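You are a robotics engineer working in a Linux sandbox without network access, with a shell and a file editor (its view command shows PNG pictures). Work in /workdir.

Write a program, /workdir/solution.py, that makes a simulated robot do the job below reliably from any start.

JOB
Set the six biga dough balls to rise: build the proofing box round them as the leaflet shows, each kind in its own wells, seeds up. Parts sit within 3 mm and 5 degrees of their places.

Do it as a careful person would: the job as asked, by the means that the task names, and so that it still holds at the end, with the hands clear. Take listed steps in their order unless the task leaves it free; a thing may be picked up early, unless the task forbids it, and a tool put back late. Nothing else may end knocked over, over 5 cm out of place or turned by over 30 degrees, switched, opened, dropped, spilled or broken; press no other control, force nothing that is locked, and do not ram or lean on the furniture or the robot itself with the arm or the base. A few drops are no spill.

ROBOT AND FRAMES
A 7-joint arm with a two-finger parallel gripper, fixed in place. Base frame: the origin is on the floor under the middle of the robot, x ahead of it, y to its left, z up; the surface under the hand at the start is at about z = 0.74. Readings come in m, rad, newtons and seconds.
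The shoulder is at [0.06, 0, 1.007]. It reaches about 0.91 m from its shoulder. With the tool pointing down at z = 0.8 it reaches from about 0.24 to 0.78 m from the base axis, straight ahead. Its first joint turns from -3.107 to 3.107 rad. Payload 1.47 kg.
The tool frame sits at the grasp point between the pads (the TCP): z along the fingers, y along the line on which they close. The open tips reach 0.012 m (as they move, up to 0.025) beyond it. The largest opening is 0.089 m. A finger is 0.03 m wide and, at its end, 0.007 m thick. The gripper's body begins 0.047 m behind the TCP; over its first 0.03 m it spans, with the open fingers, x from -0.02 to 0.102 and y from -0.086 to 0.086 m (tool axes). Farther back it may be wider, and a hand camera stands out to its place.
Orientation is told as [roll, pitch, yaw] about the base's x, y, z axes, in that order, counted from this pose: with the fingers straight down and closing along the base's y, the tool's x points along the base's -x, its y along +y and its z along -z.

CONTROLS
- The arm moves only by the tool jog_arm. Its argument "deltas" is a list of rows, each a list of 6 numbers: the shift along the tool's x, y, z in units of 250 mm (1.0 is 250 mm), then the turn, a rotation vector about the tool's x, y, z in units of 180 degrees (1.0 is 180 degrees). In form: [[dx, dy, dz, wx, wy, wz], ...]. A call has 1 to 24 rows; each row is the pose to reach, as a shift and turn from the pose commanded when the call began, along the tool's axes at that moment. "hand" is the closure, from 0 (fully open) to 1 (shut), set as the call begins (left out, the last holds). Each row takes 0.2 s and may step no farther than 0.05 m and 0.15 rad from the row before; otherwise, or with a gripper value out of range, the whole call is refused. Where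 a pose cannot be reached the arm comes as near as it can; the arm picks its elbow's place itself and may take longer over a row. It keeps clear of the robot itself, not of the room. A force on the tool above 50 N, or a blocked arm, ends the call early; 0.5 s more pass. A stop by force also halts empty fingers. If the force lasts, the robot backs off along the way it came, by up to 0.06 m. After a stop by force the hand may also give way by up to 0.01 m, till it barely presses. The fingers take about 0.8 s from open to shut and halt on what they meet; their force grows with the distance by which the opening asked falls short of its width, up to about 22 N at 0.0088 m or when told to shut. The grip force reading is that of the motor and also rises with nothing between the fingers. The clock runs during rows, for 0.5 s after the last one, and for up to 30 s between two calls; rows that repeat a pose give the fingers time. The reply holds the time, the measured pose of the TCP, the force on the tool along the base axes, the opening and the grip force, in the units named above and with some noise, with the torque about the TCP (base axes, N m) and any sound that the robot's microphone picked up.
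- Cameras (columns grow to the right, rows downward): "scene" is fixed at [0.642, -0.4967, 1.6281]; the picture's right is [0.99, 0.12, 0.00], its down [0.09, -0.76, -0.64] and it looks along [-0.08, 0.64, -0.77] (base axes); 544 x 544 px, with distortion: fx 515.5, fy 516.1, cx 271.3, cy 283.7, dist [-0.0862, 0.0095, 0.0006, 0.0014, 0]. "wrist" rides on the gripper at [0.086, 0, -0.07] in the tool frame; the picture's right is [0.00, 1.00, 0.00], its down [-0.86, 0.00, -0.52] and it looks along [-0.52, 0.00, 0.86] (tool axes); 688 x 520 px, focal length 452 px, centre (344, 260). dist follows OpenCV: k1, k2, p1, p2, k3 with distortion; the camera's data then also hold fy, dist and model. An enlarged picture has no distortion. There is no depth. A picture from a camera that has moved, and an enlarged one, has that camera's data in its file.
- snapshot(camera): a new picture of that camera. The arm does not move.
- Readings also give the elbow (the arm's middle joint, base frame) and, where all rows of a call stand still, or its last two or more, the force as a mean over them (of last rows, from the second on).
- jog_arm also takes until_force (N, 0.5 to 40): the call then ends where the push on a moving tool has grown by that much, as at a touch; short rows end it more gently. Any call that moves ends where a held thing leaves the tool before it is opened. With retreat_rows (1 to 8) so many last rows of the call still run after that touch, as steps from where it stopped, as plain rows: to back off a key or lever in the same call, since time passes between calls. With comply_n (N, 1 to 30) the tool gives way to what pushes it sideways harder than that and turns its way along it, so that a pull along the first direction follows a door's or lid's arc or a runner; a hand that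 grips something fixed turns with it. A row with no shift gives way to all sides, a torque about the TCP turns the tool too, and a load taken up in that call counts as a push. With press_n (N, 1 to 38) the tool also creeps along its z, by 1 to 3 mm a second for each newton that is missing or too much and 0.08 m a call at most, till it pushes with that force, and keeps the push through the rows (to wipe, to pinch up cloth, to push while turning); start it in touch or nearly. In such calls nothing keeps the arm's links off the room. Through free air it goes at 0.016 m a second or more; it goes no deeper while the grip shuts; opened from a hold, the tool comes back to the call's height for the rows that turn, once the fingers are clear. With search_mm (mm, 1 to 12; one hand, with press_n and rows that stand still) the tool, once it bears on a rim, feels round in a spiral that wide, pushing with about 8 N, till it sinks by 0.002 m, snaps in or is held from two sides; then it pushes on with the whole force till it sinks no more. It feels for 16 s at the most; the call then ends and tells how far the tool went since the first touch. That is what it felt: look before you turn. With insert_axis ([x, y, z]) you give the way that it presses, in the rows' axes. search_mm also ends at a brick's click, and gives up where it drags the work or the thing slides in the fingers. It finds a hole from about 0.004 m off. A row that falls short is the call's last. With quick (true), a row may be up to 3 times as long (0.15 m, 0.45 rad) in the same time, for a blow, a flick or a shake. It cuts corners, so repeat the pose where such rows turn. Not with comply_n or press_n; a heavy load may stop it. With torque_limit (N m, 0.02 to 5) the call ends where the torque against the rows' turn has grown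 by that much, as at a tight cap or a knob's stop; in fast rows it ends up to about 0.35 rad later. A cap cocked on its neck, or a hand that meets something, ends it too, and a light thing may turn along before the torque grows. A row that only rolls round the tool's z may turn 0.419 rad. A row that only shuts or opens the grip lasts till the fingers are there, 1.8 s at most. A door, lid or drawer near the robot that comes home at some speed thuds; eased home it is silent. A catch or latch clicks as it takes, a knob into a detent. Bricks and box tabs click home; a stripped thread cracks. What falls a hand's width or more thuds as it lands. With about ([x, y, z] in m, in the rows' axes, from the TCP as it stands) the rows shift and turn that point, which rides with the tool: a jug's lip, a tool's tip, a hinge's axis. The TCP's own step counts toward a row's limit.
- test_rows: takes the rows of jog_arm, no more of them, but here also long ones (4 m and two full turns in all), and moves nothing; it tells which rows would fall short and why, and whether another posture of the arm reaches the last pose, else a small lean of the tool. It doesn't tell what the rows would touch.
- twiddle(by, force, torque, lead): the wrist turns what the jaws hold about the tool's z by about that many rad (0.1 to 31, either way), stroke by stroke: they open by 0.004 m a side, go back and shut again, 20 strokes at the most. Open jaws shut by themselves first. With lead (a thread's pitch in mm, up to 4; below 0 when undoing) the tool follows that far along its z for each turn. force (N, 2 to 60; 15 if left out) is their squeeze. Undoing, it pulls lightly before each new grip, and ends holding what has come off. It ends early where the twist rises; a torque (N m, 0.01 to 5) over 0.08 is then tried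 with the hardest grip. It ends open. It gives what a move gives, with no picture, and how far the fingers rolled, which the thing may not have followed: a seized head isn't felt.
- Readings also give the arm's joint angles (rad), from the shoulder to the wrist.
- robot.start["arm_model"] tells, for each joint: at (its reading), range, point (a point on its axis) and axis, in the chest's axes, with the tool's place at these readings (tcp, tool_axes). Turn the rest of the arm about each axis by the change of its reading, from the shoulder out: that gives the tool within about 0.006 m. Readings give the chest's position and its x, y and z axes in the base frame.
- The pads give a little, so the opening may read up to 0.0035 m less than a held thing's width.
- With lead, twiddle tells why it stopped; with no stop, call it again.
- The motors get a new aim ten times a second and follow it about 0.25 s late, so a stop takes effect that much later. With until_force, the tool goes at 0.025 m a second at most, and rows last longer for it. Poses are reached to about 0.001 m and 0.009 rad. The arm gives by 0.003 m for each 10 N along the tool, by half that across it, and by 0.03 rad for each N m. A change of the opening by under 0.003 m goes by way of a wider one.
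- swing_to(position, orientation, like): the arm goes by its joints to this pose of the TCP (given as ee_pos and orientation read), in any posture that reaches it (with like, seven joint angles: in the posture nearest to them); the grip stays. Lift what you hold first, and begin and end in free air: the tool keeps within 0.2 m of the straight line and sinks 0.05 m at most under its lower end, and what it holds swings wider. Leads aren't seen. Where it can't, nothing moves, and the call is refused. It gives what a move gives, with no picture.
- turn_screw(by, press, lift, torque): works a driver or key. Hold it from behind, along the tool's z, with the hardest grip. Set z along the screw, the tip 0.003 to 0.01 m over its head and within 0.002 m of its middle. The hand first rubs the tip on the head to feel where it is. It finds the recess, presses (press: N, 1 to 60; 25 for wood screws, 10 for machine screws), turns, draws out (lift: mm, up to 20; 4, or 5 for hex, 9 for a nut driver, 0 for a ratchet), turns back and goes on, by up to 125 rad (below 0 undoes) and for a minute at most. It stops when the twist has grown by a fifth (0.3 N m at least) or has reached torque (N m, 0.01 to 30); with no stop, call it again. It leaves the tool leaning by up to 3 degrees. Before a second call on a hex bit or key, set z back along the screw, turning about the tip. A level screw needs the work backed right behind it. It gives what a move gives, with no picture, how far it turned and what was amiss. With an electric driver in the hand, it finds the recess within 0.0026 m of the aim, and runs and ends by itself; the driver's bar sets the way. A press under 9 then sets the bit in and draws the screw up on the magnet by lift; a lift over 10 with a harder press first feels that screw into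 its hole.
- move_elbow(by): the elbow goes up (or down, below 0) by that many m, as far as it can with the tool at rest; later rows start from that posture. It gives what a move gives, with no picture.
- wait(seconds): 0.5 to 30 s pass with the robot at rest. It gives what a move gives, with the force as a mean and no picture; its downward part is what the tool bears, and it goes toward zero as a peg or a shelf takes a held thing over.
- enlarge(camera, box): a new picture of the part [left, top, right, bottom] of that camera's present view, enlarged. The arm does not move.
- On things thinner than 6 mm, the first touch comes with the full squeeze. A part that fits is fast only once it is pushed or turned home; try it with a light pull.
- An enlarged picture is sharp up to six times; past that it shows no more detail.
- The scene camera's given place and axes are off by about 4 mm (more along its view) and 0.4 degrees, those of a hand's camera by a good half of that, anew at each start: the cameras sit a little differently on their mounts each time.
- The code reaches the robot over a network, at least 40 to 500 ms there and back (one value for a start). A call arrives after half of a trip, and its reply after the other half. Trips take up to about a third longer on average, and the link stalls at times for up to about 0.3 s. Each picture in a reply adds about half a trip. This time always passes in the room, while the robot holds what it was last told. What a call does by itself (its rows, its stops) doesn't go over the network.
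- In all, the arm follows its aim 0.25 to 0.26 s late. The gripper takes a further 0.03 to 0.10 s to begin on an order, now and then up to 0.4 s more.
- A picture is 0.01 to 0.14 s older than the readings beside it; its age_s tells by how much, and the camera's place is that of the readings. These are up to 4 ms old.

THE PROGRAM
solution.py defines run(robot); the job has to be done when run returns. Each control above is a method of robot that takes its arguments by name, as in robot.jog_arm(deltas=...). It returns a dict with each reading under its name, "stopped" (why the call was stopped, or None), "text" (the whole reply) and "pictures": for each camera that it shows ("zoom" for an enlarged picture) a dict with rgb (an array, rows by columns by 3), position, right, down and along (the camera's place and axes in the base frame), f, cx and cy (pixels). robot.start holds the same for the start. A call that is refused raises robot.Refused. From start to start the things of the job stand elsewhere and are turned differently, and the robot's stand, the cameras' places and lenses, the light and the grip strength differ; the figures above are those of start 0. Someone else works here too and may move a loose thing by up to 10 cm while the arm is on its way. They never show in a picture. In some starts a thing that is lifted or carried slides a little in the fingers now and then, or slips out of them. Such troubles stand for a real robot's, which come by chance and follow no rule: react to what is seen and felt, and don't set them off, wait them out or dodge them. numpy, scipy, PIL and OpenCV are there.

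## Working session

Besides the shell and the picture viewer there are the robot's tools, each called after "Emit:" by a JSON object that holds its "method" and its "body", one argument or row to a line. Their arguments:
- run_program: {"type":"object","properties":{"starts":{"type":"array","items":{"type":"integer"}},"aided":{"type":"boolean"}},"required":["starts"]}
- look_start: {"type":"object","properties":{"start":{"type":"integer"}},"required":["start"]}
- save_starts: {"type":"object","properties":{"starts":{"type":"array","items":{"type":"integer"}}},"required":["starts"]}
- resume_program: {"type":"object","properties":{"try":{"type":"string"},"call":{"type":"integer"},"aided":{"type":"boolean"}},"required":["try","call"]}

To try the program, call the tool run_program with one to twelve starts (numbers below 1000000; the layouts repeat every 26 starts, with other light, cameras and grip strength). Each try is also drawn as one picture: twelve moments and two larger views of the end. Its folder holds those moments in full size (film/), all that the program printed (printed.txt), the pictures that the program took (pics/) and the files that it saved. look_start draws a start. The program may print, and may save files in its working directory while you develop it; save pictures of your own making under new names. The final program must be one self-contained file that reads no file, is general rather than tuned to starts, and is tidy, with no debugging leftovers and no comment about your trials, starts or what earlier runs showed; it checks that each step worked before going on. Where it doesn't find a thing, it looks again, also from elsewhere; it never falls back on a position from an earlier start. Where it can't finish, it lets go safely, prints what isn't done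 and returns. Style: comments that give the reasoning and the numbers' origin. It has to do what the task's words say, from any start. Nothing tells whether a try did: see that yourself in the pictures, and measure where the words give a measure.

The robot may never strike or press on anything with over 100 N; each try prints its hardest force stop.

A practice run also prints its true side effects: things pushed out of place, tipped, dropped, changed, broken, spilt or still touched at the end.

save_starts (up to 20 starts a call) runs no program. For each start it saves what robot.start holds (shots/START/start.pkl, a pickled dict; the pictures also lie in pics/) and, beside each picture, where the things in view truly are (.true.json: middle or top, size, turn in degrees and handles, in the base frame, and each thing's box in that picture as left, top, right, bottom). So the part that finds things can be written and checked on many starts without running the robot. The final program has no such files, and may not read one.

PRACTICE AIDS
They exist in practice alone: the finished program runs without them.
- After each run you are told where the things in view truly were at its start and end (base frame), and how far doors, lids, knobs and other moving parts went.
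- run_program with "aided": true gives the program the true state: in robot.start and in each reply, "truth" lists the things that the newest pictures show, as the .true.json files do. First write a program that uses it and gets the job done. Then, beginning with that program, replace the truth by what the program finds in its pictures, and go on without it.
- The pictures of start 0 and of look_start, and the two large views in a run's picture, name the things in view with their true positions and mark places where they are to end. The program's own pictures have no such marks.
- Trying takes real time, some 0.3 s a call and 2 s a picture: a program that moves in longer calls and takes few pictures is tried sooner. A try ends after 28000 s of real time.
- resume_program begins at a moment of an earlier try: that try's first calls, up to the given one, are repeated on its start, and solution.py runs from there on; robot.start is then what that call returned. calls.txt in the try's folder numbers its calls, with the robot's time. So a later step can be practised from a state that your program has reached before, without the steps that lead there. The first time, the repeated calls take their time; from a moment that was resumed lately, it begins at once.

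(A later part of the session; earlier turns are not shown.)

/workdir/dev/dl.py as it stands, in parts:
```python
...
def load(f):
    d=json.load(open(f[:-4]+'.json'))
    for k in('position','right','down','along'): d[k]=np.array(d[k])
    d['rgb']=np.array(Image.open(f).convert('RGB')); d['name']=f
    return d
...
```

```bash
cd /workdir/dev; cat src/80_skills.py; cat x_debug.py x_run.py ed.py build.py
```

```text
# --------------------------------------------------------------------------------------
# Choosing grips
# --------------------------------------------------------------------------------------

APPROACH_PLAY = 10 * MM     # the fingers come down this much wider than the part
RELEASE_PLAY = 4 * MM       # and leave this much wider, as there is little room in the box
LAST_STRETCH = 0.04         # so far they come and go along their own direction


class Planner(Watcher):
    def reaches(self, tool):
        """Whether the arm can work at this pose and lift a part from there. A grip is chosen
        with more to spare, as the part will not sit in it quite as planned."""
        spare = 0.11 if self.held else 0.16
        if any(self.arm.posture(p, spare) is None for p in (tool, raised(tool, 0.03))):
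            return False
        lifted = self.arm.within_reach(at_height(tool, self.ceiling() + 0.1))
        return all(self.arm.posture(p) is not None for p in (backed(tool, LAST_STRETCH), lifted))

    def effort(self, tool, width, play, cloud, limit):
        """How awkward it is to bring the hand, open by width and play, to this pose and to
        close it on width; inf where that is over limit."""
        lean, gap = lean_of(tool), width + play
        least = 4 * MM / max(limit - 3 * lean ** 2, 1e-6)       # the room that limit asks for
        least = max(least, 1.0 * MM)
        if lean > (66 if self.held else 58) * DEG or least > 12 * MM:
            return np.inf
        room = min(self.room(tool, gap, cloud), 12 * MM)
        if room < least or not self.reaches(tool) or self.room(tool, width, cloud) <= 0:
            return np.inf
        near = backed(tool, LAST_STRETCH)
        top = self.aloft(backed(near, 0.02), gap, False)
        for p in [backed(tool, LAST_STRETCH / 2), near, *Arm.line(near, top)]:
            room = min(room, self.room(p, gap, cloud))
            if room < least:
                return np.inf
        return np.inf if self.arm.posture(top) is None else 4 * MM / room + 3 * lean ** 2

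    def best_place(self, thing, in_hand, width, places, limit=99):
        """Of the places, with all the turns that leave the part the same, the easiest."""
        best, chosen = limit, None
        for place in places:
            cloud = self.obstacles(thing, place)
            for turned in thing.kind.turns:
                tool = place @ turned @ inverse(in_hand)
                cost = self.effort(tool, width, RELEASE_PLAY, cloud, best - 0.01)
                if cost < best:
                    best, chosen = cost, place @ turned
        return best, chosen

    def choose_grip(self, thing, where, places, grips=None):
        """The grip that is easiest both for taking a thing at where and for setting it down
        at one of the places, or None."""
        cloud, placing, best, chosen = self.obstacles(thing, where), {}, 99, None
        grips = thing.kind.grips if grips is None else grips
        for grip in sorted(grips, key=lambda g: g.cost + lean_of(where @ g.taking)):
            # Grips that differ only by a turn that leaves the part the same set it down alike.
            alike = min(tuple((t @ grip.tool).round(4).flat) for t in thing.kind.turns)
            limit = best - grip.cost - placing.get(alike, 0.33) - 0.01
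            cost = self.effort(where @ grip.taking, grip.width, APPROACH_PLAY, cloud, limit)
            if cost < limit:
                if alike not in placing:
                    placing[alike] = self.best_place(thing, inverse(grip.tool), grip.width,
                                                     places, best)[0]
                if grip.cost + cost + placing[alike] < best:
                    best, chosen = grip.cost + cost + placing[alike], grip
        return chosen

    def resting_places(self, thing, tilt=0.0):
        """Places for a thing at the most open spot in easy reach or, if it does not fit
        there, the place that it came from. A ball may be laid down with a tilt."""
        spots = self.table[::7]
        spots = spots[np.abs(np.hypot(*(spots - self.arm.pivots[0, :2]).T) - 0.48) < 0.1]
        sides = ConvexHull(self.table).equations
        room = np.min([KDTree(self.obstacles(thing)[:, :2]).query(spots)[0],
                       -(spots @ sides[:, :2].T + sides[:, 2]).max(1),
                       self.from_walls(spots) - 0.1], axis=0)       # the hand needs that much
        x, y = spots[room.argmax()]
        if room.max() < thing.kind.shape.radius + 0.01:
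            return [thing.home]
        if thing.kind is K_THERMOMETER:
            # With its stem pointing away, the hand leans outward to take it.
            outward = np.r_[x, y] - self.arm.pivots[0, :2]
            return [p for p in thermometer_rests(x, y) if p[:2, 2] @ outward < -0.2][::2]
        if thing.kind.shape is BALL:
            leaning = pose(axes=turn((0, tilt, 0)))
            leaning[:3, 3] = -apply(leaning, BALL.middle) * (1, 1, 0) - apply(leaning, BALL.cloud).min(0) * UP
            return [level(x, y, TABLE, yaw * DEG) @ leaning for yaw in range(0, 360, 30)]
        return [level(x, y, TABLE, yaw * DEG) for yaw in range(0, 180, 30)]


# --------------------------------------------------------------------------------------
# Taking and setting down
# --------------------------------------------------------------------------------------

class Bump(Trouble):
    """The hand touched something where all should be free."""


class BadGrip(Trouble):
    """The part has to be put down and taken anew."""


class Builder(Planner):
    def creep(self, goal, step=0.02):
        """A straight move near other things. A light touch ends it, and the hand goes back."""
        start = self.arm.aim
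        stop = self.arm.jog(Arm.line(start, goal, step) + [goal], until_force=4)
        if stop and distance(self.arm.tool, goal) > 2.5 * MM:
            self.arm.move(start, step=0.02)
            raise Bump("the hand touched something on its way")

    def grasp(self, thing, grip):
        """Closes the hand on a thing, measuring its place twice on the way down."""
        arm, gap = self.arm, grip.width + APPROACH_PLAY
        self.rise()
        if abs(arm.asked_gap - gap) > 1 * MM:
            arm.set_gap(gap)
        self.travel(self.aloft(backed(thing.where @ grip.taking, LAST_STRETCH + 0.02), gap, False))
        views = [self.picture()]
        self.refit(thing, views)
        self.creep(backed(thing.where @ grip.taking, LAST_STRETCH))
        views.append(self.picture())
        # A pane matches fairly well anywhere along its length, so more is asked of it.
        self.refit(thing, views, 3 * MM, sure=0.3 * (thing.kind in PANES))
        self.creep(thing.where @ grip.taking, 5 * MM)
        self.shut_on(thing, grip)

    def take(self, thing, grip):
        arm = self.arm
        self.grasp(thing, grip)
        self.held, self.grip = thing, grip
        self.in_hand = inverse(arm.tool) @ thing.where @ grip.taking @ inverse(grip.tool)
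        thing.home = thing.home if thing.host else thing.where
        thing.host = thing.seat = None
        arm.move(raised(arm.aim, 0.03), step=0.012)
        self.rise()
        self.see_load(6 * MM)

    def shut_on(self, thing, grip):
        """Hard parts get the full grip. Dough gets about half: the force grows with the
        opening asked falling short of the width, by 2.5 N a millimetre."""
        arm, soft = self.arm, thing.kind.shape is BALL
        arm.set_gap(grip.width - (6 if soft else 20) * MM)
        if soft and arm.gap < grip.width - 2 * MM:
            arm.set_gap(arm.gap - 5.5 * MM)
        if not self.holds() or not -(12 if soft else 4.5) * MM < arm.gap - grip.width < 3 * MM:
            note("shut to", arm.gap / MM)
            self.open_and_leave(max(grip.width, arm.gap) + APPROACH_PLAY)
            raise Missing(thing)

    def holds(self):
        return self.arm.gap > self.arm.asked_gap + 1.2 * MM

    def open_and_leave(self, gap):
        self.arm.set_gap(gap)
        self.held = None
        self.arm.move(backed(self.arm.aim, LAST_STRETCH), step=0.015)
        self.rise()

    def see_load(self, reach):
        """Takes a picture and measures in it how the part sits in the fingers."""
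        view, kind = self.picture(), self.held.kind
        view.load, last = [], view.tool @ self.in_hand
        pads = view.tool @ pose((0, 0, tip_depth(view.gap) - 10 * MM))

        def measure(slid, swung):
            """A match from one first guess, rated lower the less likely its movement is."""
            guess = raised(pads @ pose(axes=turn((0, swung * DEG, 0))) @ inverse(pads) @ last, -slid * MM)
            found = fit(kind.shape, guess, [view], kind.hand_slack, reach, frame=pads)
            moved = found.where @ inverse(last)
            shift = (apply(moved, pads[:3, 3]) - pads[:3, 3]) / MM
            doubt = np.linalg.norm(shift * (1, 1, 0.2)) + 0.4 * np.linalg.norm(turn_vector(moved)) / DEG
            return found.support - 0.01 * doubt, found

        # It may have slid down between the pads, or swung about the line that joins them.
        if kind.shape is BALL:
            # Only its size tells a ball's distance, and poorly, so a shift counts as a slide.
            found = search(BALL, raised(last, -4 * MM), [view], (0, 2 * MM, 6 * MM),
                           axes=turn(UP * yaw_of(pads)), by_hue=True)
        else:
            rated = [measure(0, 0)]
            for swings, enough in (((0,), 0.72), ((-5, 5), 0.6), ((-28, -22, -16, -10, 10, 16, 22, 28), 0.4)):
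                if max(score for score, _ in rated) < enough + 0.1 * (kind is not K_PAN):
                    rated += [measure(slid, swung) for slid in (0, 4, 8, 12) for swung in swings]
            found = max(rated, key=lambda r: r[0])[1]
        if not self.holds() or found.support < 0.28:
            raise BadGrip(f"the {kind.name} is not seen in the hand")
        self.in_hand, view.load = inverse(view.tool) @ found.where, [(kind.shape, found.where)]
        return view

    def height_over(self, place):
        return (self.arm.tool @ self.in_hand)[2, 3] - place[2, 3]

    def sink(self, depth, step, force=3):
        """Goes straight down until the load touches; returns whether it did."""
        count = max(int(np.ceil(depth / step)), 1)
        stop = self.arm.jog([raised(self.arm.aim, -depth * (k + 1) / count) for k in range(count)],
                            until_force=force)
        if not self.holds():
            raise Trouble(f"the {self.held.kind.name} slipped out")
        return bool(stop)

    def enter(self, place, entry):
        """Lowers the load from just over the seat's rim to just under it, if it will go."""
        arm, free = self.arm, self.arm.feel()
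        rim = raised(arm.aim, entry - self.height_over(place))
        for sweep in range(3):
            touched = self.sink(arm.aim[2, 3] - rim[2, 3] + 3 * MM, 1 * MM)
            push = arm.feel() - free
            note("entry", touched, push, push[3:] @ place[:3, 1], (self.height_over(place) - entry) / MM)
            if not touched and push[2] < 1.5 and abs(push[3:] @ place[:3, 1]) < 0.1:
                # A pane caught by one end swings in the fingers with hardly any force.
                before = self.in_hand
                if self.held.kind in PANES:
                    self.see_load(3 * MM)
                swung = turn_vector(self.in_hand @ inverse(before))[1]
                note("swung", swung / MM)
                return abs(swung) < 0.014
            if sweep < 2:
                # Caught on the rim: lean on it lightly and sweep across the slot.
                size = (1 + 0.5 * sweep) * MM
                arm.jog([shifted(rim, place[:3, :3] @ (x * size, y * size, -1.5 * MM))
                         for x in (0, 1, -1) for y in (0, 1, 2, 1, 0, -1, -2, -1)][1:]
                        + [raised(rim, -1.5 * MM)])
        return False

    def bed(self, place, unsure):
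        """Lowers the load until it rests, slowly over the last stretch; returns how far it
        then is above its place. A pane rubs in its slots, so it is pushed harder."""
        force = 7 if self.held.kind in PANES else 3
        for _ in range(5):
            before = self.height_over(place)
            if not (before - unsure > 5 * MM and self.sink(before - unsure, 5 * MM, force)):
                self.sink(self.height_over(place) + 3 * MM, 1 * MM, force)
            left = self.height_over(place)
            note("left", left / MM)
            if left < 3 * MM or left > before - 1 * MM:
                break
        return left

    def centre(self, place):
        """The arm wanders by a millimetre or so as it sinks. Where no seat guides the load,
        it is lifted a little and set down again if that has happened."""
        for _ in range(2):
            miss = (place - self.arm.tool @ self.in_hand)[:3, 3] * (1, 1, 0)
            note("centre", miss / MM)
            if np.linalg.norm(miss) < 1.2 * MM:
                return
            up = raised(self.arm.aim, 2 * MM)
            self.arm.move(up, shifted(up, whole_steps(miss, SHIFT_STEP)))
            self.sink(4 * MM, 1 * MM)

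    def let_go(self, place):
        self.relocate(self.held, place)
        self.open_and_leave(self.grip.width + RELEASE_PLAY)

    def easiest(self, places):
        """The place for the load. If it sits deeper in the hand than was planned, the fingers
        may touch before it does, and it then drops the last millimetres."""
        for drop in (0, 2 * MM, 4 * MM):
            place = self.best_place(self.held, self.in_hand, self.grip.width,
                                    [raised(p, drop) for p in places])[1]
            if place is not None:
                return raised(place, -drop)
        raise BadGrip(f"the {self.held.kind.name} cannot be set down as it is held")

    def lay_down(self, places):
        """Puts the load down on the table: at one of the places or else as it hangs.
        It may roll or rock there, so it has to be looked for again."""
        arm, thing = self.arm, self.held
        try:
            tool = self.easiest(places) @ inverse(self.in_hand)
        except BadGrip:
            tool = pose(axes=tool_axes(arm.bearing(places[0][:3, 3])[0] + np.pi))
            load = apply(tool @ self.in_hand, thing.kind.shape.cloud)
            tool[:3, 3] = places[0][:3, 3] - (*load.mean(0)[:2], min(load[:, 2].min(), -0.025))
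        self.travel(self.aloft(tool, arm.gap, True))
        self.creep(raised(tool, 0.025))
        self.sink(0.03, 1.5 * MM)
        self.let_go(arm.tool @ self.in_hand)
        thing.lost = thing.tumbled = True

    def set_down(self, host, seat):
        """Sets the load in a seat of host. Load and host are measured in the same pictures,
        so the arm's own errors, a millimetre or so, drop out."""
        arm, thing, kind = self.arm, self.held, self.held.kind
        place = self.easiest([host.where @ seat])
        turned = inverse(host.where) @ place
        # A ball that lay askew hangs lower than it seems to.
        unsure = (14 if kind.shape is BALL else 5) * MM
        over = raised(turned, kind.entry + unsure)
        # The camera looks back under the hand, so from beyond the seat it sees more of host.
        # The pan hangs to one side and hides that side, so it is moved farther that way.
        above = self.aloft(place @ inverse(self.in_hand), arm.gap, True)
        beyond = above[:3, :3] @ (0.05, self.in_hand[1, 3] * (kind is K_PAN), 0) * (1, 1, 0)
        self.travel(next((p for p in (shifted(above, beyond), shifted(above, beyond / 2))
                          if arm.posture(p) is not None), above))
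        from_above = self.see_load(6 * MM)
        # The lid's glass dulls the edges behind it, and from nearer its lip hides them.
        self.refit(host, [from_above], 5 * MM, HOST_SLACK, sure=-0.1 * (kind is K_LID))
        # The picture tells least well how far the load is from the camera, so further tries
        # are made a little nearer and farther.
        for aside in np.array([0, 1, -1]) * kind.doubt:
            tool = host.where @ over @ inverse(self.in_hand)
            arm.move(at_height(tool, arm.aim[2, 3]))
            self.creep(tool)
            close = self.picture() if kind.shape is BALL else self.see_load(3 * MM)
            if kind is not K_LID:           # from so near, little of host is left to see
                self.refit(host, [from_above, close], 3 * MM, HOST_SLACK, sure=-0.15)
            tool = host.where @ over @ inverse(self.in_hand)
            arm.settle(shifted(tool, aside * unit(tool[:3, 0] * (1, 1, 0))), self.in_hand[:3, 3])
            start, place = arm.aim, host.where @ turned
            if kind.entry == 0 or self.enter(place, kind.entry):
                # With half of its stem in the hole, the thermometer slides home by itself.
                # A ball's height in the hand is known least well.
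                spare = {THERMOMETER: kind.entry / 2, BALL: 6 * MM}.get(kind.shape, 3.5 * MM)
                if self.bed(place, unsure) < spare:
                    if kind.entry == 0 or kind is K_LID:
                        self.centre(place)
                    thing.host, thing.seat = host, seat
                    return self.let_go(place)
            arm.move(start, step=0.02)
            if kind.shape is BALL:
                break
        raise BadGrip(f"the {kind.name} does not go in")


import pickle, time, traceback
LOG = []
def note(*a):
    def f(x):
        if isinstance(x, (np.ndarray, list, tuple)):
            try: return np.array2string(np.asarray(x, float), precision=2, suppress_small=True, separator=',').replace(' ', '')
            except Exception: return str(x)
        if isinstance(x, float): return '%.4g' % x
        return str(x)
    with open('log.txt', 'a') as o: o.write(' '.join(f(x) for x in a) + '\n')
SHAPES = {id(v): k for k, v in list(globals().items()) if isinstance(v, Shape)}
_fit = fit
def fit(shape, where, views, slack, *a, **k):
    r = _fit(shape, where, views, slack, *a, **k)
    fr = k.get('frame', a[2] if len(a) > 2 else None)
    fr = where if fr is None else fr
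    d = inverse(fr) @ r.where @ inverse(where) @ fr
    if not QUIET:
        note('  fit', SHAPES.get(id(getattr(shape, 'parts', [[shape]])[0][0])), [getattr(v, 'n', -1) for v in views], 'd', d[:3, 3] / MM, turn_vector(d) / MM, 'sup %.2f %.2f' % (r.support, r.firm), 'at', r.where[:3, 3] / MM, '%.2f' % (yaw_of(r.where) / DEG))
        LOG.append(('fit', SHAPES.get(id(getattr(shape, 'parts', [[shape]])[0][0])), where, r.where, [getattr(v, 'n', -1) for v in views], views[0].lens.fix.copy(), r.support, fr, slack))
    return r
_search = search
def search(shape, where, views, spans, *a, **k):
    r = _search(shape, where, views, spans, *a, **k)
    if not QUIET:
        note('  search', SHAPES.get(id(getattr(shape, 'parts', [[shape]])[0][0])), [getattr(v, 'n', -1) for v in views], 'd', (r.where - where)[:3, 3] / MM, 'sup %.2f %.2f' % (r.support, r.firm), 'at', r.where[:3, 3] / MM)
        LOG.append(('fit', SHAPES.get(id(getattr(shape, 'parts', [[shape]])[0][0])), where, r.where, [getattr(v, 'n', -1) for v in views], views[0].lens.fix.copy(), r.support, where, spans))
    return r
QUIET = False; WALL = {}; T0 = time.time()
class Spy:
    limit = 150
    def __init__(s, robot):
        s.r, s.n, s.start, s.Refused, s.truth = robot, 0, robot.start, robot.Refused, {}
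        s.keep(robot.start)
        if 'arm_model' not in s.start: note('no arm model'); s.start = {**s.start, 'arm_model': MODEL}
    def keep(s, r):
        for t in r.get('truth', []): s.truth[(t['name'], tuple(np.round(t['centre'], 2)))] = t
    def __getattr__(s, name):
        def call(**k):
            s.n += 1
            if s.n > s.limit: raise SystemError('call limit')
            t0 = time.time(); r = getattr(s.r, name)(**k); s.keep(r); s.last = r
            WALL[name] = WALL.get(name, 0) + time.time() - t0
            if name in ('snapshot', 'enlarge'): note('#%d' % s.n, name, k)
            else:
                o = {a: b for a, b in k.items() if a not in ('deltas', 'like', 'position', 'orientation')}
                extra = [l for l in r['text'].split('\n') if any(w in l.lower() for w in ('sound', 'heard', 'short', 'left the', 'thud', 'click'))]
                note('#%d' % s.n, '%.1f' % r['clock'], name, len(k.get('deltas', [])), o or '', np.array(r['ee_pos']) / MM, 'F', r['force'], r['moment'], 'gap %.1f/%.0fN' % (r['finger_gap'] / MM, r['gripper_force']), 'q3 %.2f' % r['joint angles'][2], (r['stopped'] or '')[:70], *extra)
            return r
        return call
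_picture = Cell.picture
def picture(self, *a, **k):
    v = _picture(self, *a, **k); v.n = self.robot.n; v.truth = self.robot.last.get('truth')
    LOG.append(('view', v.n, v.tool, v.gap, v.truth))
    return v
Cell.picture = picture
def dump():
    pickle.dump(LOG, open('log.pkl', 'wb'))
def save(c, n):
    si = lambda t: [k for k, s in enumerate(STEPS) if s[2] is t.seat]
    st = dict(n=n, call=c.robot.n, clock=c.arm.reading['clock'], fix=c.lens.fix, cast=c.lens.cast, aim=c.arm.aim, asked=c.arm.asked_gap, table=c.table[::5].astype(np.float16), walls=c.walls, drawn=c.drawn, ee=c.robot.start['ee_pos'],
              model=(c.arm.rest, c.arm.rest_tool, c.arm.pivots, c.arm.axes, c.arm.limits),
              things=[(t.kind.name, t.where, c.things.index(t.host) if t.host else -1, si(t), t.lost) for t in c.things])
    LOG.append(('state', st)); dump(); note('wall %.0f cpu %.0f' % (time.time() - T0, time.process_time()), *['%s %.0f' % x for x in WALL.items()])
def restore(c, st):
    a = c.arm; a.rest, a.rest_tool, a.pivots, a.axes, a.limits = st["model"]
    c.lens.fix, c.lens.cast, c.table = st['fix'], st['cast'], st['table'].astype(float); c.walls = st.get('walls', c.walls); c.drawn = st.get('drawn', 0); c.arm.aim = st['aim']; c.arm.asked_gap = st['asked']
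    for t, (k, w, h, si, lost) in zip(c.things, st['things']):
        t.home = w; t.where, t.host, t.seat, t.lost = w, c.things[h] if h >= 0 else None, STEPS[si[0]][2] if si else None, lost
def resume(c):
    restore(c, STATE); c.robot.n = STATE['call'] - 1; c.robot.start = {**c.robot.start, 'ee_pos': STATE['ee']}
    return STATE['n']


def run(robot):
    robot = Spy(robot)
    try: job(robot)
    except Exception: print(traceback.format_exc()[-500:])
    dump()
def job(robot):
    c = Job(robot); first = 0
    if robot.start['clock'] > 1:
        first = resume(c)
    else:
        c.persist(c.get_ready)
        print('lost', [t.kind.name for t in c.things if t.lost])
    LOG.append(('lens', c.lens.fix))
    try:
        for n, step in list(enumerate(STEPS))[first:LAST]:
            if n in SKIP: continue
            note('=====', n, step[0].name, 'after call', robot.n); save(c, n); robot.limit = robot.n + 170
            c.step(*step)
        save(c, LAST); print('DONE', robot.n)
    except Trouble as t:
        print('GIVE UP at', n, t)
    robot.limit = 1e9
    c.stand_back()
LAST = 16; SKIP = ()
def sub(f,a,b,n=1):
    p='/workdir/dev/src/'+f; s=open(p).read(); assert s.count(a)>=1,(f,a)
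    if n==1: assert s.count(a)==1,(f,a,s.count(a))
    open(p,'w').write(s.replace(a,b))
def between(f,a,b,new):
    p='/workdir/dev/src/'+f; s=open(p).read(); i=s.index(a); j=s.index(b,i) if b else len(s)
    open(p,'w').write(s[:i]+new+s[j:])
import glob,sys
def build(extra=(),out='/workdir/solution.py',skip=()):
    fs=[f for f in sorted(glob.glob('/workdir/dev/src/*.py')) if not any(s in f for s in skip)]
    open(out,'w').write(''.join(open(f).read() for f in fs+list(extra)).rstrip('\n')+'\n')
if __name__=='__main__':
    build(sys.argv[1:]); build((),'/workdir/dev/S.py')
```

```bash
cd /workdir/dev; cat src/50_vision.py src/55_match.py
```

```text
# --------------------------------------------------------------------------------------
# Pictures, and fitting shapes to them
# --------------------------------------------------------------------------------------

def hand_boxes(gap):
    """The hand as (low corner, high corner) boxes in the tool frame, in m."""
    g, tip = gap / 2 / MM, tip_depth(gap) / MM
    spread = 52 + 34 * gap / FULL_GAP
    boxes = []
    for s in (1, -1):
        boxes += [((-16, 16), (s * g, s * (g + 7.5)), (tip - 41, tip)),             # pad
                  ((-9, 9), (s * g, s * (g + 14.5)), (tip - 41, tip - 8.5)),        # its back
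                  ((-14, 14), (s * g, s * (g + 19)), (tip - 56, tip - 40)),         # knuckle
                  ((-10, 10), (s * g, s * (g + 36)), (-60, tip - 52))]              # link
    boxes += [((-10, 10), (-spread, spread), (-95, tip - 59)),                      # outer links
              ((-28, 28), (-53, 53), (-100, -47)), ((-42, 42), (-55, 55), (-290, -100)),
              ((28, 112), (-15, 15), (-128, -66)),                                  # camera
              ((-56, -28), (-18, 18), (-124, -83))]                                 # rear box
    return np.sort(np.array(boxes, float), axis=2).transpose(0, 2, 1) * MM


class Lens:
    """The correction from a camera's reported pose to its true one, and its colour cast."""

    def __init__(self):
        self.fix, self.cast = np.eye(4), np.zeros(2, np.float32)

    def balance(self, views):
        """Takes the green of the table as the zero of all hues."""
        hues = np.vstack([view.hues[view.free > 0][::7] for view in views])
        self.cast = np.median(hues[(hues < -0.04).all(1)], axis=0)


def blurred(image, sigma):
    return cv2.GaussianBlur(image, (0, 0), sigma)


def despeckled(image, size):
    """The image without its bright specks of up to size pixels."""
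    size = int(np.clip(size, 3, 41)) | 1
    return cv2.morphologyEx(image, cv2.MORPH_OPEN,
                            cv2.getStructuringElement(cv2.MORPH_ELLIPSE, (size, size)))


class View:
    """One picture, with the camera's pose and the hand's at that moment."""

    def __init__(self, reading, camera, lens):
        picture = reading["pictures"][camera]
        self.lens, self.tool, self.gap = lens, tool_pose(reading), reading["finger_gap"]
        self.rgb = blurred(picture["rgb"].astype(np.float32), 0.6)
        # Ratios of colours stay the same in light and shade, hence the logarithm.
        self.log = np.log(self.rgb + 6)
        self.hues = self.log[..., ::2] - self.log[..., 1:2]
        axes = np.column_stack([picture["right"], picture["down"], picture["along"]])
        self.reported = pose(picture["position"], Rotation.from_matrix(axes).as_matrix())
        self.focal = np.array([picture["f"], picture.get("fy", picture["f"])])
        self.centre = np.array([picture["cx"], picture["cy"]]) - 0.5
        self.size = np.array(self.rgb.shape[1::-1])
        self.load = []                      # (shape, pose) of what the hand holds
        self.free = np.ones(self.rgb.shape[:2], np.uint8)
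        for low, high in hand_boxes(self.gap)[:8]:
            corners = list(itertools.product(*zip(low - 1.5 * MM, high + 1.5 * MM)))
            pixels, depth = self.project(apply(self.tool, corners))
            if depth.min() > 0:
                cv2.fillConvexPoly(self.free, cv2.convexHull(pixels.astype(np.int32)), 0)

    @property
    def camera(self):
        return self.reported @ self.lens.fix

    @property
    def eye(self):
        return self.camera[:3, 3]

    def project(self, points):
        local = apply(inverse(self.camera), points)
        depth = local[..., 2]
        return self.centre + self.focal * local[..., :2] / np.maximum(depth, 1e-3)[..., None], depth

    def on_level(self, pixels, z):
        """The points at height z that the pixels show."""
        flat = (np.asarray(pixels, float) - self.centre) / self.focal
        rays = np.concatenate([flat, np.ones_like(flat[..., :1])], -1) @ self.camera[:3, :3].T
        return self.eye + rays * ((z - self.eye[2]) / rays[..., 2:])

    def cover(self, parts):
        """A mask of the pixels that the parts, given as (shape, pose), take up."""
        mask = np.zeros_like(self.free)
        for shape, where in parts:
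            for solid in shape.solids:
                pixels, depth = self.project(apply(where, solid.corners))
                if depth.min() > 0.01:
                    cv2.fillConvexPoly(mask, cv2.convexHull(pixels.round().astype(np.int32)), 1)
        return cv2.dilate(mask, np.ones((5, 5), np.uint8))

    def shows(self, points, border=3):
        """Which points lie in the picture and not behind a finger."""
        pixels, depth = self.project(points)
        good = (depth > 0.02) & ((pixels > border) & (pixels < self.size - 1 - border)).all(-1)
        u, v = pixels[good].round().astype(int).T
        good[good] = self.free[v, u] > 0
        return good


def sample(image, pixels):
    pixels = pixels.astype(np.float32)
    return cv2.remap(image, pixels[..., 0], pixels[..., 1], cv2.INTER_LINEAR,
                     borderMode=cv2.BORDER_REPLICATE)


def visible_edges(view, shape, where, hiding, most=700):
    """The shape's edge points that the view shows; hiding lists (shape, pose) in the way."""
    rows = shape.edges(apply(inverse(where), view.eye))
    rows = rows[view.shows(apply(where, rows[:, 0]))]
    back = inverse(where)
    return unhidden(rows[::len(rows) // most + 1], apply(back, view.eye),
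                    [(other, back @ place) for other, place in [*hiding, *view.load]])


def edge_normals(view, where, rows):
    """For each edge point, the direction in the picture that leads outward across it."""
    points = apply(where, rows[:, 0])
    tangent, outward = (view.project(points + 1e-4 * rows[:, k] @ where[:3, :3].T)[0]
                        - view.project(points)[0] for k in (1, 2))
    normal = unit(tangent)[:, ::-1] * (1, -1)
    return normal * np.where(np.sum(normal * outward, 1) < 0, -1, 1)[:, None]


def find_edges(view, where, rows, window):
    """Looks across each expected edge, within window pixels, for the steepest step.

    Returns the pixels found, the outward normals and the steps' strengths (0 for none)."""
    pixels, normal = view.project(apply(where, rows[:, 0]))[0], edge_normals(view, where, rows)
    tangent = normal[:, ::-1] * (1, -1)
    offsets = np.arange(-window - 1, window + 1.01, 0.5)
    across = pixels[:, None] + offsets[:, None] * normal[:, None]
    profile = sum(sample(view.rgb, across + k * tangent[:, None]) for k in (-1.2, 0, 1.2)) / 3
    fall = profile[:, :-2] - profile[:, 2:]
    fall = np.where(rows[:, 3].any(1, keepdims=True), np.sum(fall * rows[:, 3:], 2),
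                    np.linalg.norm(fall, axis=2))
    left, middle, right = fall[:, :-2], fall[:, 1:-1], fall[:, 2:]
    offsets = offsets[2:-2]
    peaks = np.where((middle >= left) & (middle > right), np.maximum(middle, 0), 0)
    best = np.argmax(peaks * np.exp(-0.7 * (offsets / window) ** 2), axis=1)
    index = np.arange(len(rows)), best
    bend = np.minimum(left[index] - 2 * middle[index] + right[index], -1e-6)
    found = offsets[best] + 0.5 * np.clip(0.5 * (left[index] - right[index]) / bend, -0.5, 0.5)
    return pixels + found[:, None] * normal, normal, peaks[index]


WEAKEST_EDGE = 2.5                        # grey levels per pixel; the grain stays below it

# A pose matched to pictures. support tells from 0 to 1 how well all its edges were found,
# firm the same for those that most surely tell whether it is still there.
Fit = namedtuple("Fit", "where support firm")


def fit(shape, where, views, slack, reach, hiding=(), frame=None, lens_slack=(0,) * 6):
    """Moves a shape until its edges lie on those in the views, first looking reach (m) far.

    slack holds how far it may be from the first guess, as three shifts (m) and three turns
    (rad) along the axes of frame; a 0 holds that direction. With lens_slack the camera's
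    mounting is fitted too."""
    frame = pose(where[:3, 3]) if frame is None else frame
    slack = np.r_[slack, lens_slack]
    free, lens = slack > 0, views[0].lens
    first, first_fix, state = where, lens.fix, np.zeros(12)
    for number, share in enumerate((1, 0.7, 0.45, 0.25, 0, 0)):
        if number % 2 == 0:
            edges = [visible_edges(view, shape, where, hiding) for view in views]
        matches, strength, window = [], [], []
        for view, rows in zip(views, edges):
            if len(rows):
                # Errors count in pixels, or in the shape's own roughness where that is more.
                scale = view.focal[0] / np.median(view.project(apply(where, rows[:, 0]))[1])
                least = max(1.0, shape.rough * scale)
                wide = max(share * reach * scale, 2 * least)
                pixels, normal, step = find_edges(view, where, rows, wide)
                matches.append((view, rows[:, 0], pixels, normal / least))
                strength, window = np.r_[strength, step], np.r_[window, [wide / least] * len(rows)]
        if not matches:
            lens.fix = first_fix
            return Fit(first, 0, 0)
        weight = (strength > WEAKEST_EDGE) * np.minimum(strength / (np.median(strength) + 1), 1)
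        for cut in (window, window * 0.7, np.maximum(window * 0.5, 1.2)):
            errors, jacobians = [], []
            for view, local, pixels, normal in matches:
                points = apply(where, local)
                seen = apply(inverse(view.camera), points)
                errors.append(np.sum(normal * (pixels - view.project(points)[0]), 1))
                pull = normal * view.focal / seen[:, 2:]
                pull = np.c_[pull, -np.sum(pull * seen[:, :2], 1) / seen[:, 2]]
                in_frame = pull @ view.camera[:3, :3].T @ frame[:3, :3]
                lever = apply(inverse(frame), points) - state[:3]
                jacobians.append(np.c_[in_frame, np.cross(lever, in_frame),
                                       -pull, -np.cross(seen, pull)])
            error, jacobian = np.concatenate(errors), np.vstack(jacobians)[:, free]
            # Neighbouring edge points share their errors, so each counts for little.
            w = 0.3 * weight * np.maximum(1 - (error / cut) ** 2, 0) ** 2
            prior = 1 / slack[free] ** 2
            state[free] += np.linalg.solve(jacobian.T @ (w[:, None] * jacobian) + np.diag(prior),
                                           jacobian.T @ (w * error) - prior * state[free])
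            where = frame @ pose(state[:3], turn(state[3:6])) @ inverse(frame) @ first
            lens.fix = first_fix @ pose(state[6:9], turn(state[9:]))
    # A part that has slid along its length still matches its long edges, so both sorts of
    # edge must be found, and in the newest view, unless that hides them.
    found = (np.abs(error) < 1.2) & (weight > 0)
    newest, lengthwise = found[len(found) - len(edges[-1]):], np.abs(edges[-1][:, 1, 0]) > 0.7
    firm = min((newest[sort].sum() + 2) / (sort.sum() + 2) for sort in (lengthwise, ~lengthwise))
    return Fit(where, found.sum() / max(len(found), 100), firm)


SEED_LINE = 14 * MM                       # the seeds reach down to about a ball's widest part


def speckle(grey, scale):
    """From 0 to 1, how thickly bright specks lie round each pixel; bright lines don't count."""
    half = int(SPECK * scale) // 2 + 2
    lines = [cv2.morphologyEx(grey, cv2.MORPH_OPEN, cv2.line(
        np.zeros((2 * half + 1,) * 2, np.uint8), half + end, half - end, 1))
        for end in circle(half, sides=16)[:8].round().astype(int)]
    return np.minimum(blurred(np.minimum(grey - np.max(lines, 0), 0.25), 2 * MM * scale) / 0.04, 1)


def ball_share(hues, inside, outside):
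    """For each pixel, from 0 to 1, how much commoner its hue is inside a ball than outside."""
    bins = np.clip(hues / 0.015 + 64, 0, 127).astype(int) @ (128, 1)

    def frequency(mask):
        counts = np.bincount(bins[mask], minlength=128 * 128).reshape(128, 128)
        return blurred(counts / max(mask.sum(), 1), 1.5).ravel() + 1e-5

    return np.float32(frequency(inside) / (frequency(inside) + frequency(outside)))[bins]


def outline_scores(view, shape, where, shifts, hiding, width, by_hue):
    """For each shift of a shape, how well its edges stand out in the view (0 to 1), and the
    share of them that can be seen. Colours are compared width (m) either side of an edge."""
    rows = visible_edges(view, shape, where, hiding, most=110)
    if len(rows) < 12:
        return np.zeros((2, len(shifts)))
    pixels, depth = view.project(apply(where, rows[:, 0]) + shifts[:, None])
    scale = view.focal[0] / np.median(depth)
    across = max(width * scale, 1.0)
    normal = edge_normals(view, where, rows) * across
    # Only the part of the picture that is needed gets filtered.
    low = np.clip(pixels.min((0, 1)) - 10 * MM * scale, 0, view.size - 8).astype(int)
    high = np.clip(pixels.max((0, 1)) + 10 * MM * scale, 8, view.size).astype(int)
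    part, at = np.s_[low[1]:high[1], low[0]:high[0]], pixels - low

    def step(picture):
        picture = blurred(picture, 0.5 * across)
        return sample(picture, at - normal) - sample(picture, at + normal)

    def contrast(picture):
        change = step(picture)
        grey = change.mean(2, keepdims=True)
        size = np.sqrt(np.square(grey[..., 0]) + 4 * np.square(change - grey).sum(2))
        return size / (size + 0.1)          # a faint edge counts nearly as much as a sharp one

    score = contrast(view.log[part])
    if shape is BALL:
        # Seeds make edges everywhere, so the seeded part is judged without its specks.
        plain, pace = despeckled(view.log[part], SPECK * scale), unit(normal) * MM * scale
        score = np.where(rows[:, 0, 2] > SEED_LINE, contrast(plain), score)
        if by_hue:
            free, span = view.free[part] > 0, np.abs(shifts).max()
            middle = view.project(apply(where, BALL.middle))[0] - low
            radius = np.hypot(*(np.indices(free.shape)[::-1] - middle[:, None, None])) / scale
            share = ball_share(view.hues[part], free & (radius < max(20 * MM - span, 10 * MM)),
                               free & (np.abs(radius - 33.5 * MM - span / 2) < 6.5 * MM))
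            # Poppy seeds have nearly the pan's hue, so specks within the outline count too.
            seeds = speckle(view.log[part].mean(2), scale)
            score = 0.3 * score + 0.7 * step(share) + 0.25 * sample(seeds, at - 5 * pace)
        else:
            # Specks beyond the outline show that it is in the wrong place.
            specks = blurred(np.minimum((view.log[part] - plain).mean(2), 0.3), MM * scale)
            score -= 2 * sample(specks, at + 3 * pace)
    seen = sample(view.free, pixels) * ((pixels > 2) & (pixels < view.size - 3)).all(2)
    return np.array([(score * seen).sum(1) / np.maximum(seen.sum(1), 0.7 * len(rows)),
                     np.full(len(shifts), min(len(rows) / 60, 1))])


def search(shape, where, views, spans, hiding=(), axes=np.eye(3), finest=0.5 * MM, by_hue=False):
    """Tries all shifts within spans (m, along axes), first on a coarse grid, then on finer
    ones round the best. Unlike fit, this cannot be caught by a wrong edge nearby.

    by_hue is for a ball seen against the pan, whose rings and gleams make edges too."""
    spans, step = np.array(spans, float), max(max(spans) / 8, 2 * MM)
    while True:
        steps = [step * np.arange(-n, n + 1) for n in np.floor(spans / step + 0.5)]
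        shifts = np.stack(np.meshgrid(*steps), -1).reshape(-1, 3) @ axes.T
        score, share = np.stack([outline_scores(view, shape, where, shifts, hiding,
                                                max(0.6 * step, MM), by_hue) for view in views], 1)
        mean = (score * share).sum(0) / np.maximum(share.sum(0), 1)
        best = np.argmax(mean)
        where = shifted(where, shifts[best])
        if step <= finest:
            return Fit(where, mean[best], score[-1, best])
        spans, step = np.minimum(spans, step), step / 2


def in_box(where):
    """Whether a pose lies higher than the board, and so on the box's base or above it."""
    return where[2, 3] > TABLE + (PLATE_TOP - 1.5) * MM


def locate_ball(where, views, spans, hiding):
    """A ball's size tells its distance only to a few millimetres. So where it is found
    near the height of the table, the board or a well's floor, it is taken to stand on that."""
    found = search(BALL, where, views, spans, hiding, by_hue=in_box(where))
    for z in TABLE + np.array([0, BOARD.box[1, 2], (PAN_LEVEL + WELL_FLOOR) * MM]):
        if spans[2] and abs(found.where[2, 3] - z) < 4 * MM and tilt_of(where) < DEG:
            return search(BALL, at_height(found.where, z), views, (4 * MM, 4 * MM, 0), hiding,
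                          by_hue=in_box(where))
    return found


def sphere(count):
    """Directions spread evenly all round, along a spiral."""
    z, angle = 1 - (2 * np.arange(count) + 1) / count, np.arange(count) * np.pi * (3 - np.sqrt(5))
    return np.c_[np.sqrt(1 - z * z) * np.cos(angle), np.sqrt(1 - z * z) * np.sin(angle), z]


def lean_towards(top):
    """The smallest turn that makes the z axis point along top."""
    return turn(unit(np.cross(UP, top)) * np.arccos(top[2]))


def seeded_side(middle, views):
    """The way in which a ball's top points: where it is grainy, and smooth on the far side."""
    tops, skin, radii = sphere(1200), sphere(300), BALL.box[1] - BALL.middle
    axes = np.array([lean_towards(top).T for top in tops])
    points, normals = middle + (skin * radii) @ axes, unit(skin / radii) @ axes
    seeded, total, count = np.sign(skin[:, 2] * radii[2] + BALL.middle[2] - SEED_LINE), 0, 0
    for view in views:
        pixels, depth = view.project(points)
        pace, grey = MM * view.focal[0] / depth.mean(), view.log.mean(2)
        grain = sample(blurred(np.abs(grey - blurred(grey, pace)), 0.8 * pace), pixels)
        seen = (np.sum(normals * unit(view.eye - points), 2) > 0.45) * sample(view.free, pixels)
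        total += (seen * seeded * np.clip(grain / 0.05 - 1, -1, 1)).sum(1)
        count += seen.sum(1)
    # Where the line between the two is out of sight, the ball most likely lies flat.
    score = total / np.maximum(count, 1) + 0.08 * np.abs(tops[:, 2])
    return unit(np.exp((score - score.max()) / 0.01) @ tops)


def lean_ball(where, views, hiding, seeded):
    """A ball may lean on an edge or lie on its sloping underside, and would lie so in its
    well too. Its seeds tell the tilt or else, to some 10 degrees, its flattened outline.
    Small tilts count as none, as the ball rocks upright from them."""
    def match(axes, near, span):
        middle = apply(near, BALL.middle)
        return search(BALL, pose(middle - axes @ BALL.middle, axes), views, (span,) * 3, hiding,
                      by_hue=in_box(where))

    best = match(np.eye(3), where, 14 * MM)
    if seeded:
        for span in (6 * MM, 2 * MM):
            best = match(lean_towards(seeded_side(apply(best.where, BALL.middle), views)), best.where, span)
    else:
        for step in np.array([30, 16, 10, 6]) * DEG:
            best = max([best] + [match(turn((*change, 0)) @ best.where[:3, :3], best.where, 2 * MM)
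                                 for change in circle(step, sides=6)], key=lambda f: f.support)
    note("lean", tilt_of(best.where) / DEG, best.support, apply(best.where, BALL.middle) / MM)
    return best if tilt_of(best.where) > 16 * DEG else match(np.eye(3), best.where, 2 * MM)
```

```bash
cd /workdir; ls; ls -d */ | head -50; cat dev/off.py dev/t93.py; sed -n 1,60p dev/rl.py; cat dev/t70.py | head -40
```

```text
dev
pics
runs
shots
solution.py
start0
v
dev/
pics/
runs/
shots/
start0/
v/
# true offsets of seated parts in the base's frame, over a run
import sys,pickle,glob,numpy as np
for d in sorted(glob.glob('/workdir/runs/'+sys.argv[1]+'*')):
    last=None; out=[]; B=None
    for e in pickle.load(open(d+'/log.pkl','rb')):
        if e[0]=='view' and e[4]:
            T={t['name']:t for t in e[4]}; B=T.get('proofing box base',B); t=T.get(sys.argv[2])
            if t and B:
                a=np.radians(B.get('yaw',B.get('turn'))); o=(np.array(t['centre'])-B['centre'])*1000
                o=(round(o[0]*np.cos(a)+o[1]*np.sin(a),1),round(-o[0]*np.sin(a)+o[1]*np.cos(a),1),round(t['centre'][2]*1000))
                if np.hypot(*o[:2])<10 and o!=last: out.append('#%d %s,%s,%s'%(e[1],*o)); last=o
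    print(d[-8:],' | '.join(out))
import sys,pickle,glob,numpy as np
sys.path.insert(0,'dev')
from S import *
np.set_printoptions(suppress=True,precision=1,linewidth=200)
rows=[]
for d in sorted(glob.glob('runs/034*')+glob.glob('runs/032*')):
    L=pickle.load(open(d+'/log.pkl','rb')); V={e[1]:e for e in L if e[0]=='view'}; F=[e for e in L if e[0]=='fit']
    for k,e in enumerate(F[:-2]):
        n=F[k+1]
        if e[1]=='PAN' and len(e[4])==2 and n[1]=='PAN' and len(n[4])==1 and F[k+2][1]=='BALL' and .04<V[e[4][1]][3]<.05 and n[4][0]>e[4][1]:
            tool=inverse(e[3])@V[e[4][1]][2]; sh=(inverse(e[3])@n[3])[:2,3]/MM; b=(inverse(n[3])@F[k+2][3])[:2,3]/MM
            w=np.round(b/(64.2,33)); off=b-w*(64.2,33)
            T=[t for t in V[e[4][1]][4] if 'ball' in t['name']]; t=min(T,key=lambda t:np.linalg.norm(np.array(t['centre'])-V[e[4][1]][2][:3,3]))
            inh=apply(inverse(V[e[4][1]][2]),t['centre'])/MM
            s=np.where(w==0,1,w); ya=tool[:2,1]*s
            rows.append((abs(w[0]),round(np.degrees(np.arctan2(ya[1],ya[0]))/15)*15%180,round(lean_of(tool)/DEG),round(17.75+inh[2]-23.3+3),*(sh*s),*(off*s),np.hypot(*sh),np.hypot(*off)))
rows=np.array(rows)
import itertools
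for key,g in itertools.groupby(sorted(map(tuple,rows),key=lambda r:(r[0],r[1],r[2]>5,r[3]>14)),key=lambda r:(r[0],r[1],r[2]>5,r[3]>14)):
    g=np.array(list(g)); print([int(k) for k in key],len(g),'z',g[:,3].mean().round(1),'pan',g[:,4:6].mean(0),'max %.1f'%g[:,8].max(),'ball',g[:,6:8].mean(0),np.sort(g[:,9])[::-1][:8])
import pickle,numpy as np,json,glob,os
from dl import *
from S import *
np.set_printoptions(suppress=True,linewidth=200,precision=2)
class Run:
    def __init__(s,d):
        d=glob.glob('runs/'+d+'*')[0] if not os.path.exists(d) else d
        s.dir=d; s.log=pickle.load(open(d+'/log.pkl','rb'))
        s.V=[e for e in s.log if e[0]=='view']; s.fits=[e for e in s.log if e[0]=='fit']
        fs=sorted(glob.glob(d+'/pics/*.png'),key=lambda f:int(os.path.basename(f).split('_')[0]))[-len(s.V):]
        s.file={e[1]:f for e,f in zip(s.V,fs)}; s.e={e[1]:e for e in s.V}
        s.lens=Lens(); L=[e[1] for e in s.log if e[0]=='lens']
        if L: s.lens.fix=L[-1]
    def view(s,n,lens=None):
        e=s.e[n]; p=load(s.file[n]); T=e[2]
        v=View({'pictures':{'w':p},'ee_pos':T[:3,3],'orientation':Rot.from_matrix(T[:3,:3]@FINGERS_DOWN).as_euler('xyz'),'finger_gap':e[3]},'w',lens or s.lens)
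        v.raw=p['rgb']; v.n=n; v.truth=e[4]; return v
    def fitsof(s,n): return [(getattr(S,e[1]),e[3]) for e in s.fits if e[4] and e[4][-1]==n and e[1]]
    def show(s,ns,cols=3,scale=.75,out='v/a.png'):
        ims=[]
        for n in ns:
            I=Image.fromarray(draw(s.view(n),s.fitsof(n))); ImageDraw.Draw(I).text((3,3),'#%d'%n,fill='red'); ims.append(np.array(I))
        mont(ims,out,cols,scale)
if __name__=='__main__':
    import sys
    r=Run(sys.argv[1]); r.show([int(a) for a in sys.argv[4:]],int(sys.argv[2]),float(sys.argv[3]))
from rl import *
import types,sys
def restore(c, st):
    a = c.arm; a.rest, a.rest_tool, a.pivots, a.axes, a.limits = st["model"]
    c.lens.fix, c.lens.cast, c.table = st['fix'], st['cast'], st['table'].astype(float); c.walls = st.get('walls', c.walls); c.drawn = st.get('drawn', 0); c.arm.aim = st['aim']; c.arm.asked_gap = st['asked']
    for t, (k, w, h, si, lost) in zip(c.things, st['things']):
        t.home = w; t.where, t.host, t.seat, t.lost = w, c.things[h] if h >= 0 else None, STEPS[si[0]][2] if si else None, lost
def cell(d,k=0):
    r=Run(d); st=[e[1] for e in r.log if e[0]=='state'][k]
    s0=pickle.load(open(glob.glob('shots/*/start.pkl')[0],'rb'))
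    c=Job(types.SimpleNamespace(start=s0)); restore(c,st); return r,c
if __name__=='__main__':
    r,c=cell('028_start68'); t=c.one(K_TILE); goal=c.one(K_BASE).where@STEPS[0][2]
    cloud=c.obstacles(t,t.where)
    for g in K_TILE.grips:
        tool=t.where@g.taking
        near={o.kind.name:round(c.room(tool,g.width+APPROACH_PLAY,o.cloud)/MM,1) for o in c.others(t)}
        print('%.1f'%g.cost,'lean %.0f'%(lean_of(tool)/DEG),c.reaches(tool),sorted(near.items(),key=lambda x:x[1])[:2],c.best_place(t,inverse(g.tool),g.width,[goal])[0])
    v=r.view(sorted(r.e)[1]); 
    n=min(sorted(r.e)[:12],key=lambda n:np.linalg.norm(r.view(n).project(t.where[:3,3])[0]-(344,230))); Image.fromarray(r.view(n).raw).save('v/a.png')
```

```bash
cd /workdir; cat > dev/t94.py <<'E'
# true offsets of balls relative to pan/base over time
import sys,pickle,glob,numpy as np
for d in sorted(sum([glob.glob('/workdir/runs/'+a+'*') for a in sys.argv[1:]],[])):
    hist={}; P=None
    for e in pickle.load(open(d+'/log.pkl','rb')):
        if e[0]=='view' and e[4]:
            T={t['name']:t for t in e[4]}; P=T.get('roll pan')
            if not P or P['centre'][2]<.785: continue
            for t in e[4]:
                if 'ball' in t['name'] and abs(t['centre'][2]-.802)<.004 and e[3]>.06:
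                    a=np.radians(P.get('yaw',P.get('turn'))); o=(np.array(t['centre'])-P['centre'])*1000
                    o=np.array((o[0]*np.cos(a)+o[1]*np.sin(a),-o[0]*np.sin(a)+o[1]*np.cos(a))); w=np.round(o/(64,33)); o=o-w*(64,33)
                    if np.hypot(*o)<10: hist.setdefault(tuple(w),[]).append(np.hypot(*o))
    print(d[-8:],' | '.join('%.1f>%.1f'%(h[0],h[-1]) for h in hist.values()))
E
python3 dev/t94.py 034 032; python3 dev/t93.py; python3 dev/off.py 034 "roll pan" | cut -c1-400; python3 -c "
import pickle,glob
L=pickle.load(open(glob.glob('runs/034*')[0]+'/log.pkl','rb'))
print([e for e in L if e[0]=='view'][-1][4][:3])"
```

```text
start105 1.1>1.1 | 1.1>1.1 | 1.2>1.3 | 0.6>1.0 | 1.3>0.6 | 1.2>2.2
start124 0.3>0.7 | 1.3>0.7 | 2.0>2.0 | 2.0>2.0 | 0.2>0.8 | 0.8>0.8
start126 0.6>1.2 | 1.2>1.2 | 1.1>1.1 | 1.3>1.3 | 1.0>1.0 | 2.0>2.0
_start75 1.4>1.4 | 0.9>0.5 | 0.4>0.4 | 1.9>1.9 | 1.0>1.0 | 1.2>1.2
_start76 1.5>1.0 | 0.5>1.2 | 1.4>1.4 | 1.5>1.5 | 1.3>1.3 | 1.5>1.5
_start77 0.5>1.0 | 1.7>1.0 | 1.5>1.5 | 0.8>0.8 | 0.9>0.9 | 2.5>2.5
_start78 2.7>0.5 | 1.4>0.5 | 1.0>1.0 | 1.0>1.0 | 1.6>1.6 | 0.4>1.4
_start80 1.4>1.4 | 1.0>0.0 | 1.4>1.4 | 1.0>0.0 | 1.0>1.4 | 1.4>1.4
_start82 0.8>0.8 | 2.9>2.9 | 0.9>0.9 | 1.0>1.0 | 1.8>2.0 | 1.2>1.2
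_start83 0.4>0.4 | 1.1>1.1 | 0.9>0.9
start211 1.0>1.0 | 0.0>0.0 | 1.4>1.4 | 2.0>2.0 | 1.4>1.4 | 1.0>1.0
start214 1.9>1.9 | 2.2>2.2 | 1.1>2.0 | 2.9>2.0 | 1.6>0.2 | 3.5>0.8
start215 1.4>1.0 | 0.0>0.0 | 2.2>2.2 | 1.0>1.0 | 1.0>1.0 | 8.6>3.2
start216 0.5>0.7 | 0.7>0.7 | 1.2>1.2 | 1.8>1.8 | 0.4>1.0 | 1.1>1.1
start217 
start218 0.9>0.9 | 1.1>1.1 | 1.5>1.5 | 1.2>0.6 | 0.8>0.5 | 1.3>1.3
start219 1.1>1.1 | 1.0>0.7 | 3.1>1.3 | 0.3>0.3 | 0.8>0.8 | 1.2>1.2
start220 1.0>0.5 | 1.2>0.5 | 0.8>1.5 | 0.6>0.6 | 1.0>1.0 | 1.0>0.8
start221 1.0>1.0 | 1.3>0.3 | 0.7>0.7 | 0.7>0.9 | 1.5>1.3 | 1.1>1.1
start222 2.0>1.5 | 1.0>0.8 | 1.5>1.3 | 0.3>0.3 | 0.8>0.3 | 0.3>0.3
start224 0.7>0.7 | 1.0>1.0 | 1.6>2.1 | 0.2>0.2 | 1.4>1.4 | 1.0>0.6
start226 1.2>1.2
[0, 0, 0, 1] 2 z 16.0 pan [-0.5  0.1] max 0.7 ball [-0.   0.4] [0.7 0. ]
[0, 15, 0, 1] 18 z 15.9 pan [-0.1  0.1] max 1.4 ball [ 0.2 -0. ] [2.1 1.1 0.7 0.7 0.7 0.5 0.5 0.5]
[0, 15, 1, 1] 2 z 15.5 pan [-0.2 -0. ] max 1.1 ball [0.1 0.6] [1.8 0.7]
[0, 30, 0, 1] 1 z 16.0 pan [ 0.  -0.2] max 0.2 ball [-0.4  0.3] [0.5]
[0, 30, 1, 1] 1 z 15.0 pan [-0.1  0.1] max 0.1 ball [-0.   0.5] [0.5]
[0, 105, 1, 1] 1 z 17.0 pan [0.3 0.2] max 0.4 ball [-0.5  0.2] [0.5]
[0, 150, 1, 0] 1 z 14.0 pan [ 0.1 -0.1] max 0.1 ball [1.3 0.9] [1.6]
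[0, 165, 0, 1] 11 z 15.9 pan [-0.1 -0. ] max 0.7 ball [0.1 0.1] [2.7 1.5 1.  0.7 0.7 0.7 0.5 0.5]
[0, 165, 1, 1] 5 z 16.0 pan [-0.1  0.3] max 1.3 ball [ 0.4 -0.3] [0.7 0.7 0.7 0.5 0.5]
[1, 45, 1, 1] 3 z 19.0 pan [0.3 0.1] max 0.7 ball [0.6 0.7] [2.9 0.5 0. ]
[1, 90, 0, 1] 1 z 17.0 pan [0.3 0.6] max 0.7 ball [ 0.5 -1. ] [1.1]
[1, 90, 1, 1] 4 z 19.2 pan [0.1 0.3] max 0.8 ball [ 1.3 -0.8] [2.5 2.5 2.  1.8]
[1, 135, 0, 0] 55 z 11.8 pan [0.3 0.2] max 3.0 ball [-0.  -0.2] [4.  3.  2.7 2.5 2.2 2.1 2.1 2.1]
[1, 135, 0, 1] 4 z 16.2 pan [-0.  -0.3] max 0.7 ball [0.8 0.5] [2.5 2.5 1.  0.5]
[1, 135, 1, 0] 10 z 12.4 pan [ 0.1 -0. ] max 1.1 ball [0.9 0.6] [9.  2.  1.6 1.5 1.1 1.1 0.7 0.7]
[1, 135, 1, 1] 7 z 16.3 pan [ 0.1 -0.1] max 0.9 ball [-0.2 -0.4] [2.5 2.1 1.6 1.6 1.6 1.4 0.5]
start211 #133 -1.0,1.0,795 | #139 0.0,0.0,792 | #320 -1.0,0.0,792
start214 #122 0.0,0.0,795 | #127 0.6,0.8,792 | #235 1.4,0.2,792 | #361 2.0,1.0,792
start215 #155 -0.0,-1.0,796 | #163 0.0,0.0,792 | #254 -2.0,-1.0,792
start216 #138 -0.7,-0.7,795 | #143 0.0,0.0,792
start217 
start218 #135 -0.9,1.1,796 | #143 0.0,0.0,792 | #353 1.1,0.9,792
start219 #118 -0.7,-0.7,795 | #123 0.0,0.0,792 | #214 0.7,-0.7,792 | #234 1.4,-0.0,792
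start220 #139 0.7,0.7,795 | #149 -0.7,-0.7,792 | #287 -2.9,-1.3,792
start221 #139 -1.0,-0.1,796 | #147 1.0,0.1,792 | #183 -0.0,0.0,792
start222 #125 -0.0,0.0,795 | #130 -0.0,0.0,792 | #395 -1.0,-0.0,792
start224 #201 -0.9,0.3,795 | #210 0.3,0.9,792
start226 #143 0.7,0.7,795 | #149 -1.4,1.5,792
[{'name': 'proofing box base', 'centre': [0.461, 0.029, 0.799], 'size': [0.246, 0.186, 0.118], 'yaw': -90.0, 'tilt': 0, 'foot_top_z': [0.74, 0.858]}, {'name': 'terracotta warming tile', 'centre': [0.46, 0.03, 0.768], 'size': [0.12, 0.054, 0.017], 'yaw': -90.0, 'tilt': 0, 'foot_top_z': [0.76, 0.777]}, {'name': 'roll pan', 'centre': [0.461, 0.03, 0.792], 'size': [0.204, 0.144, 0.024], 'yaw': -90.0, 'tilt': 0, 'foot_top_z': [0.78, 0.804]}]
```

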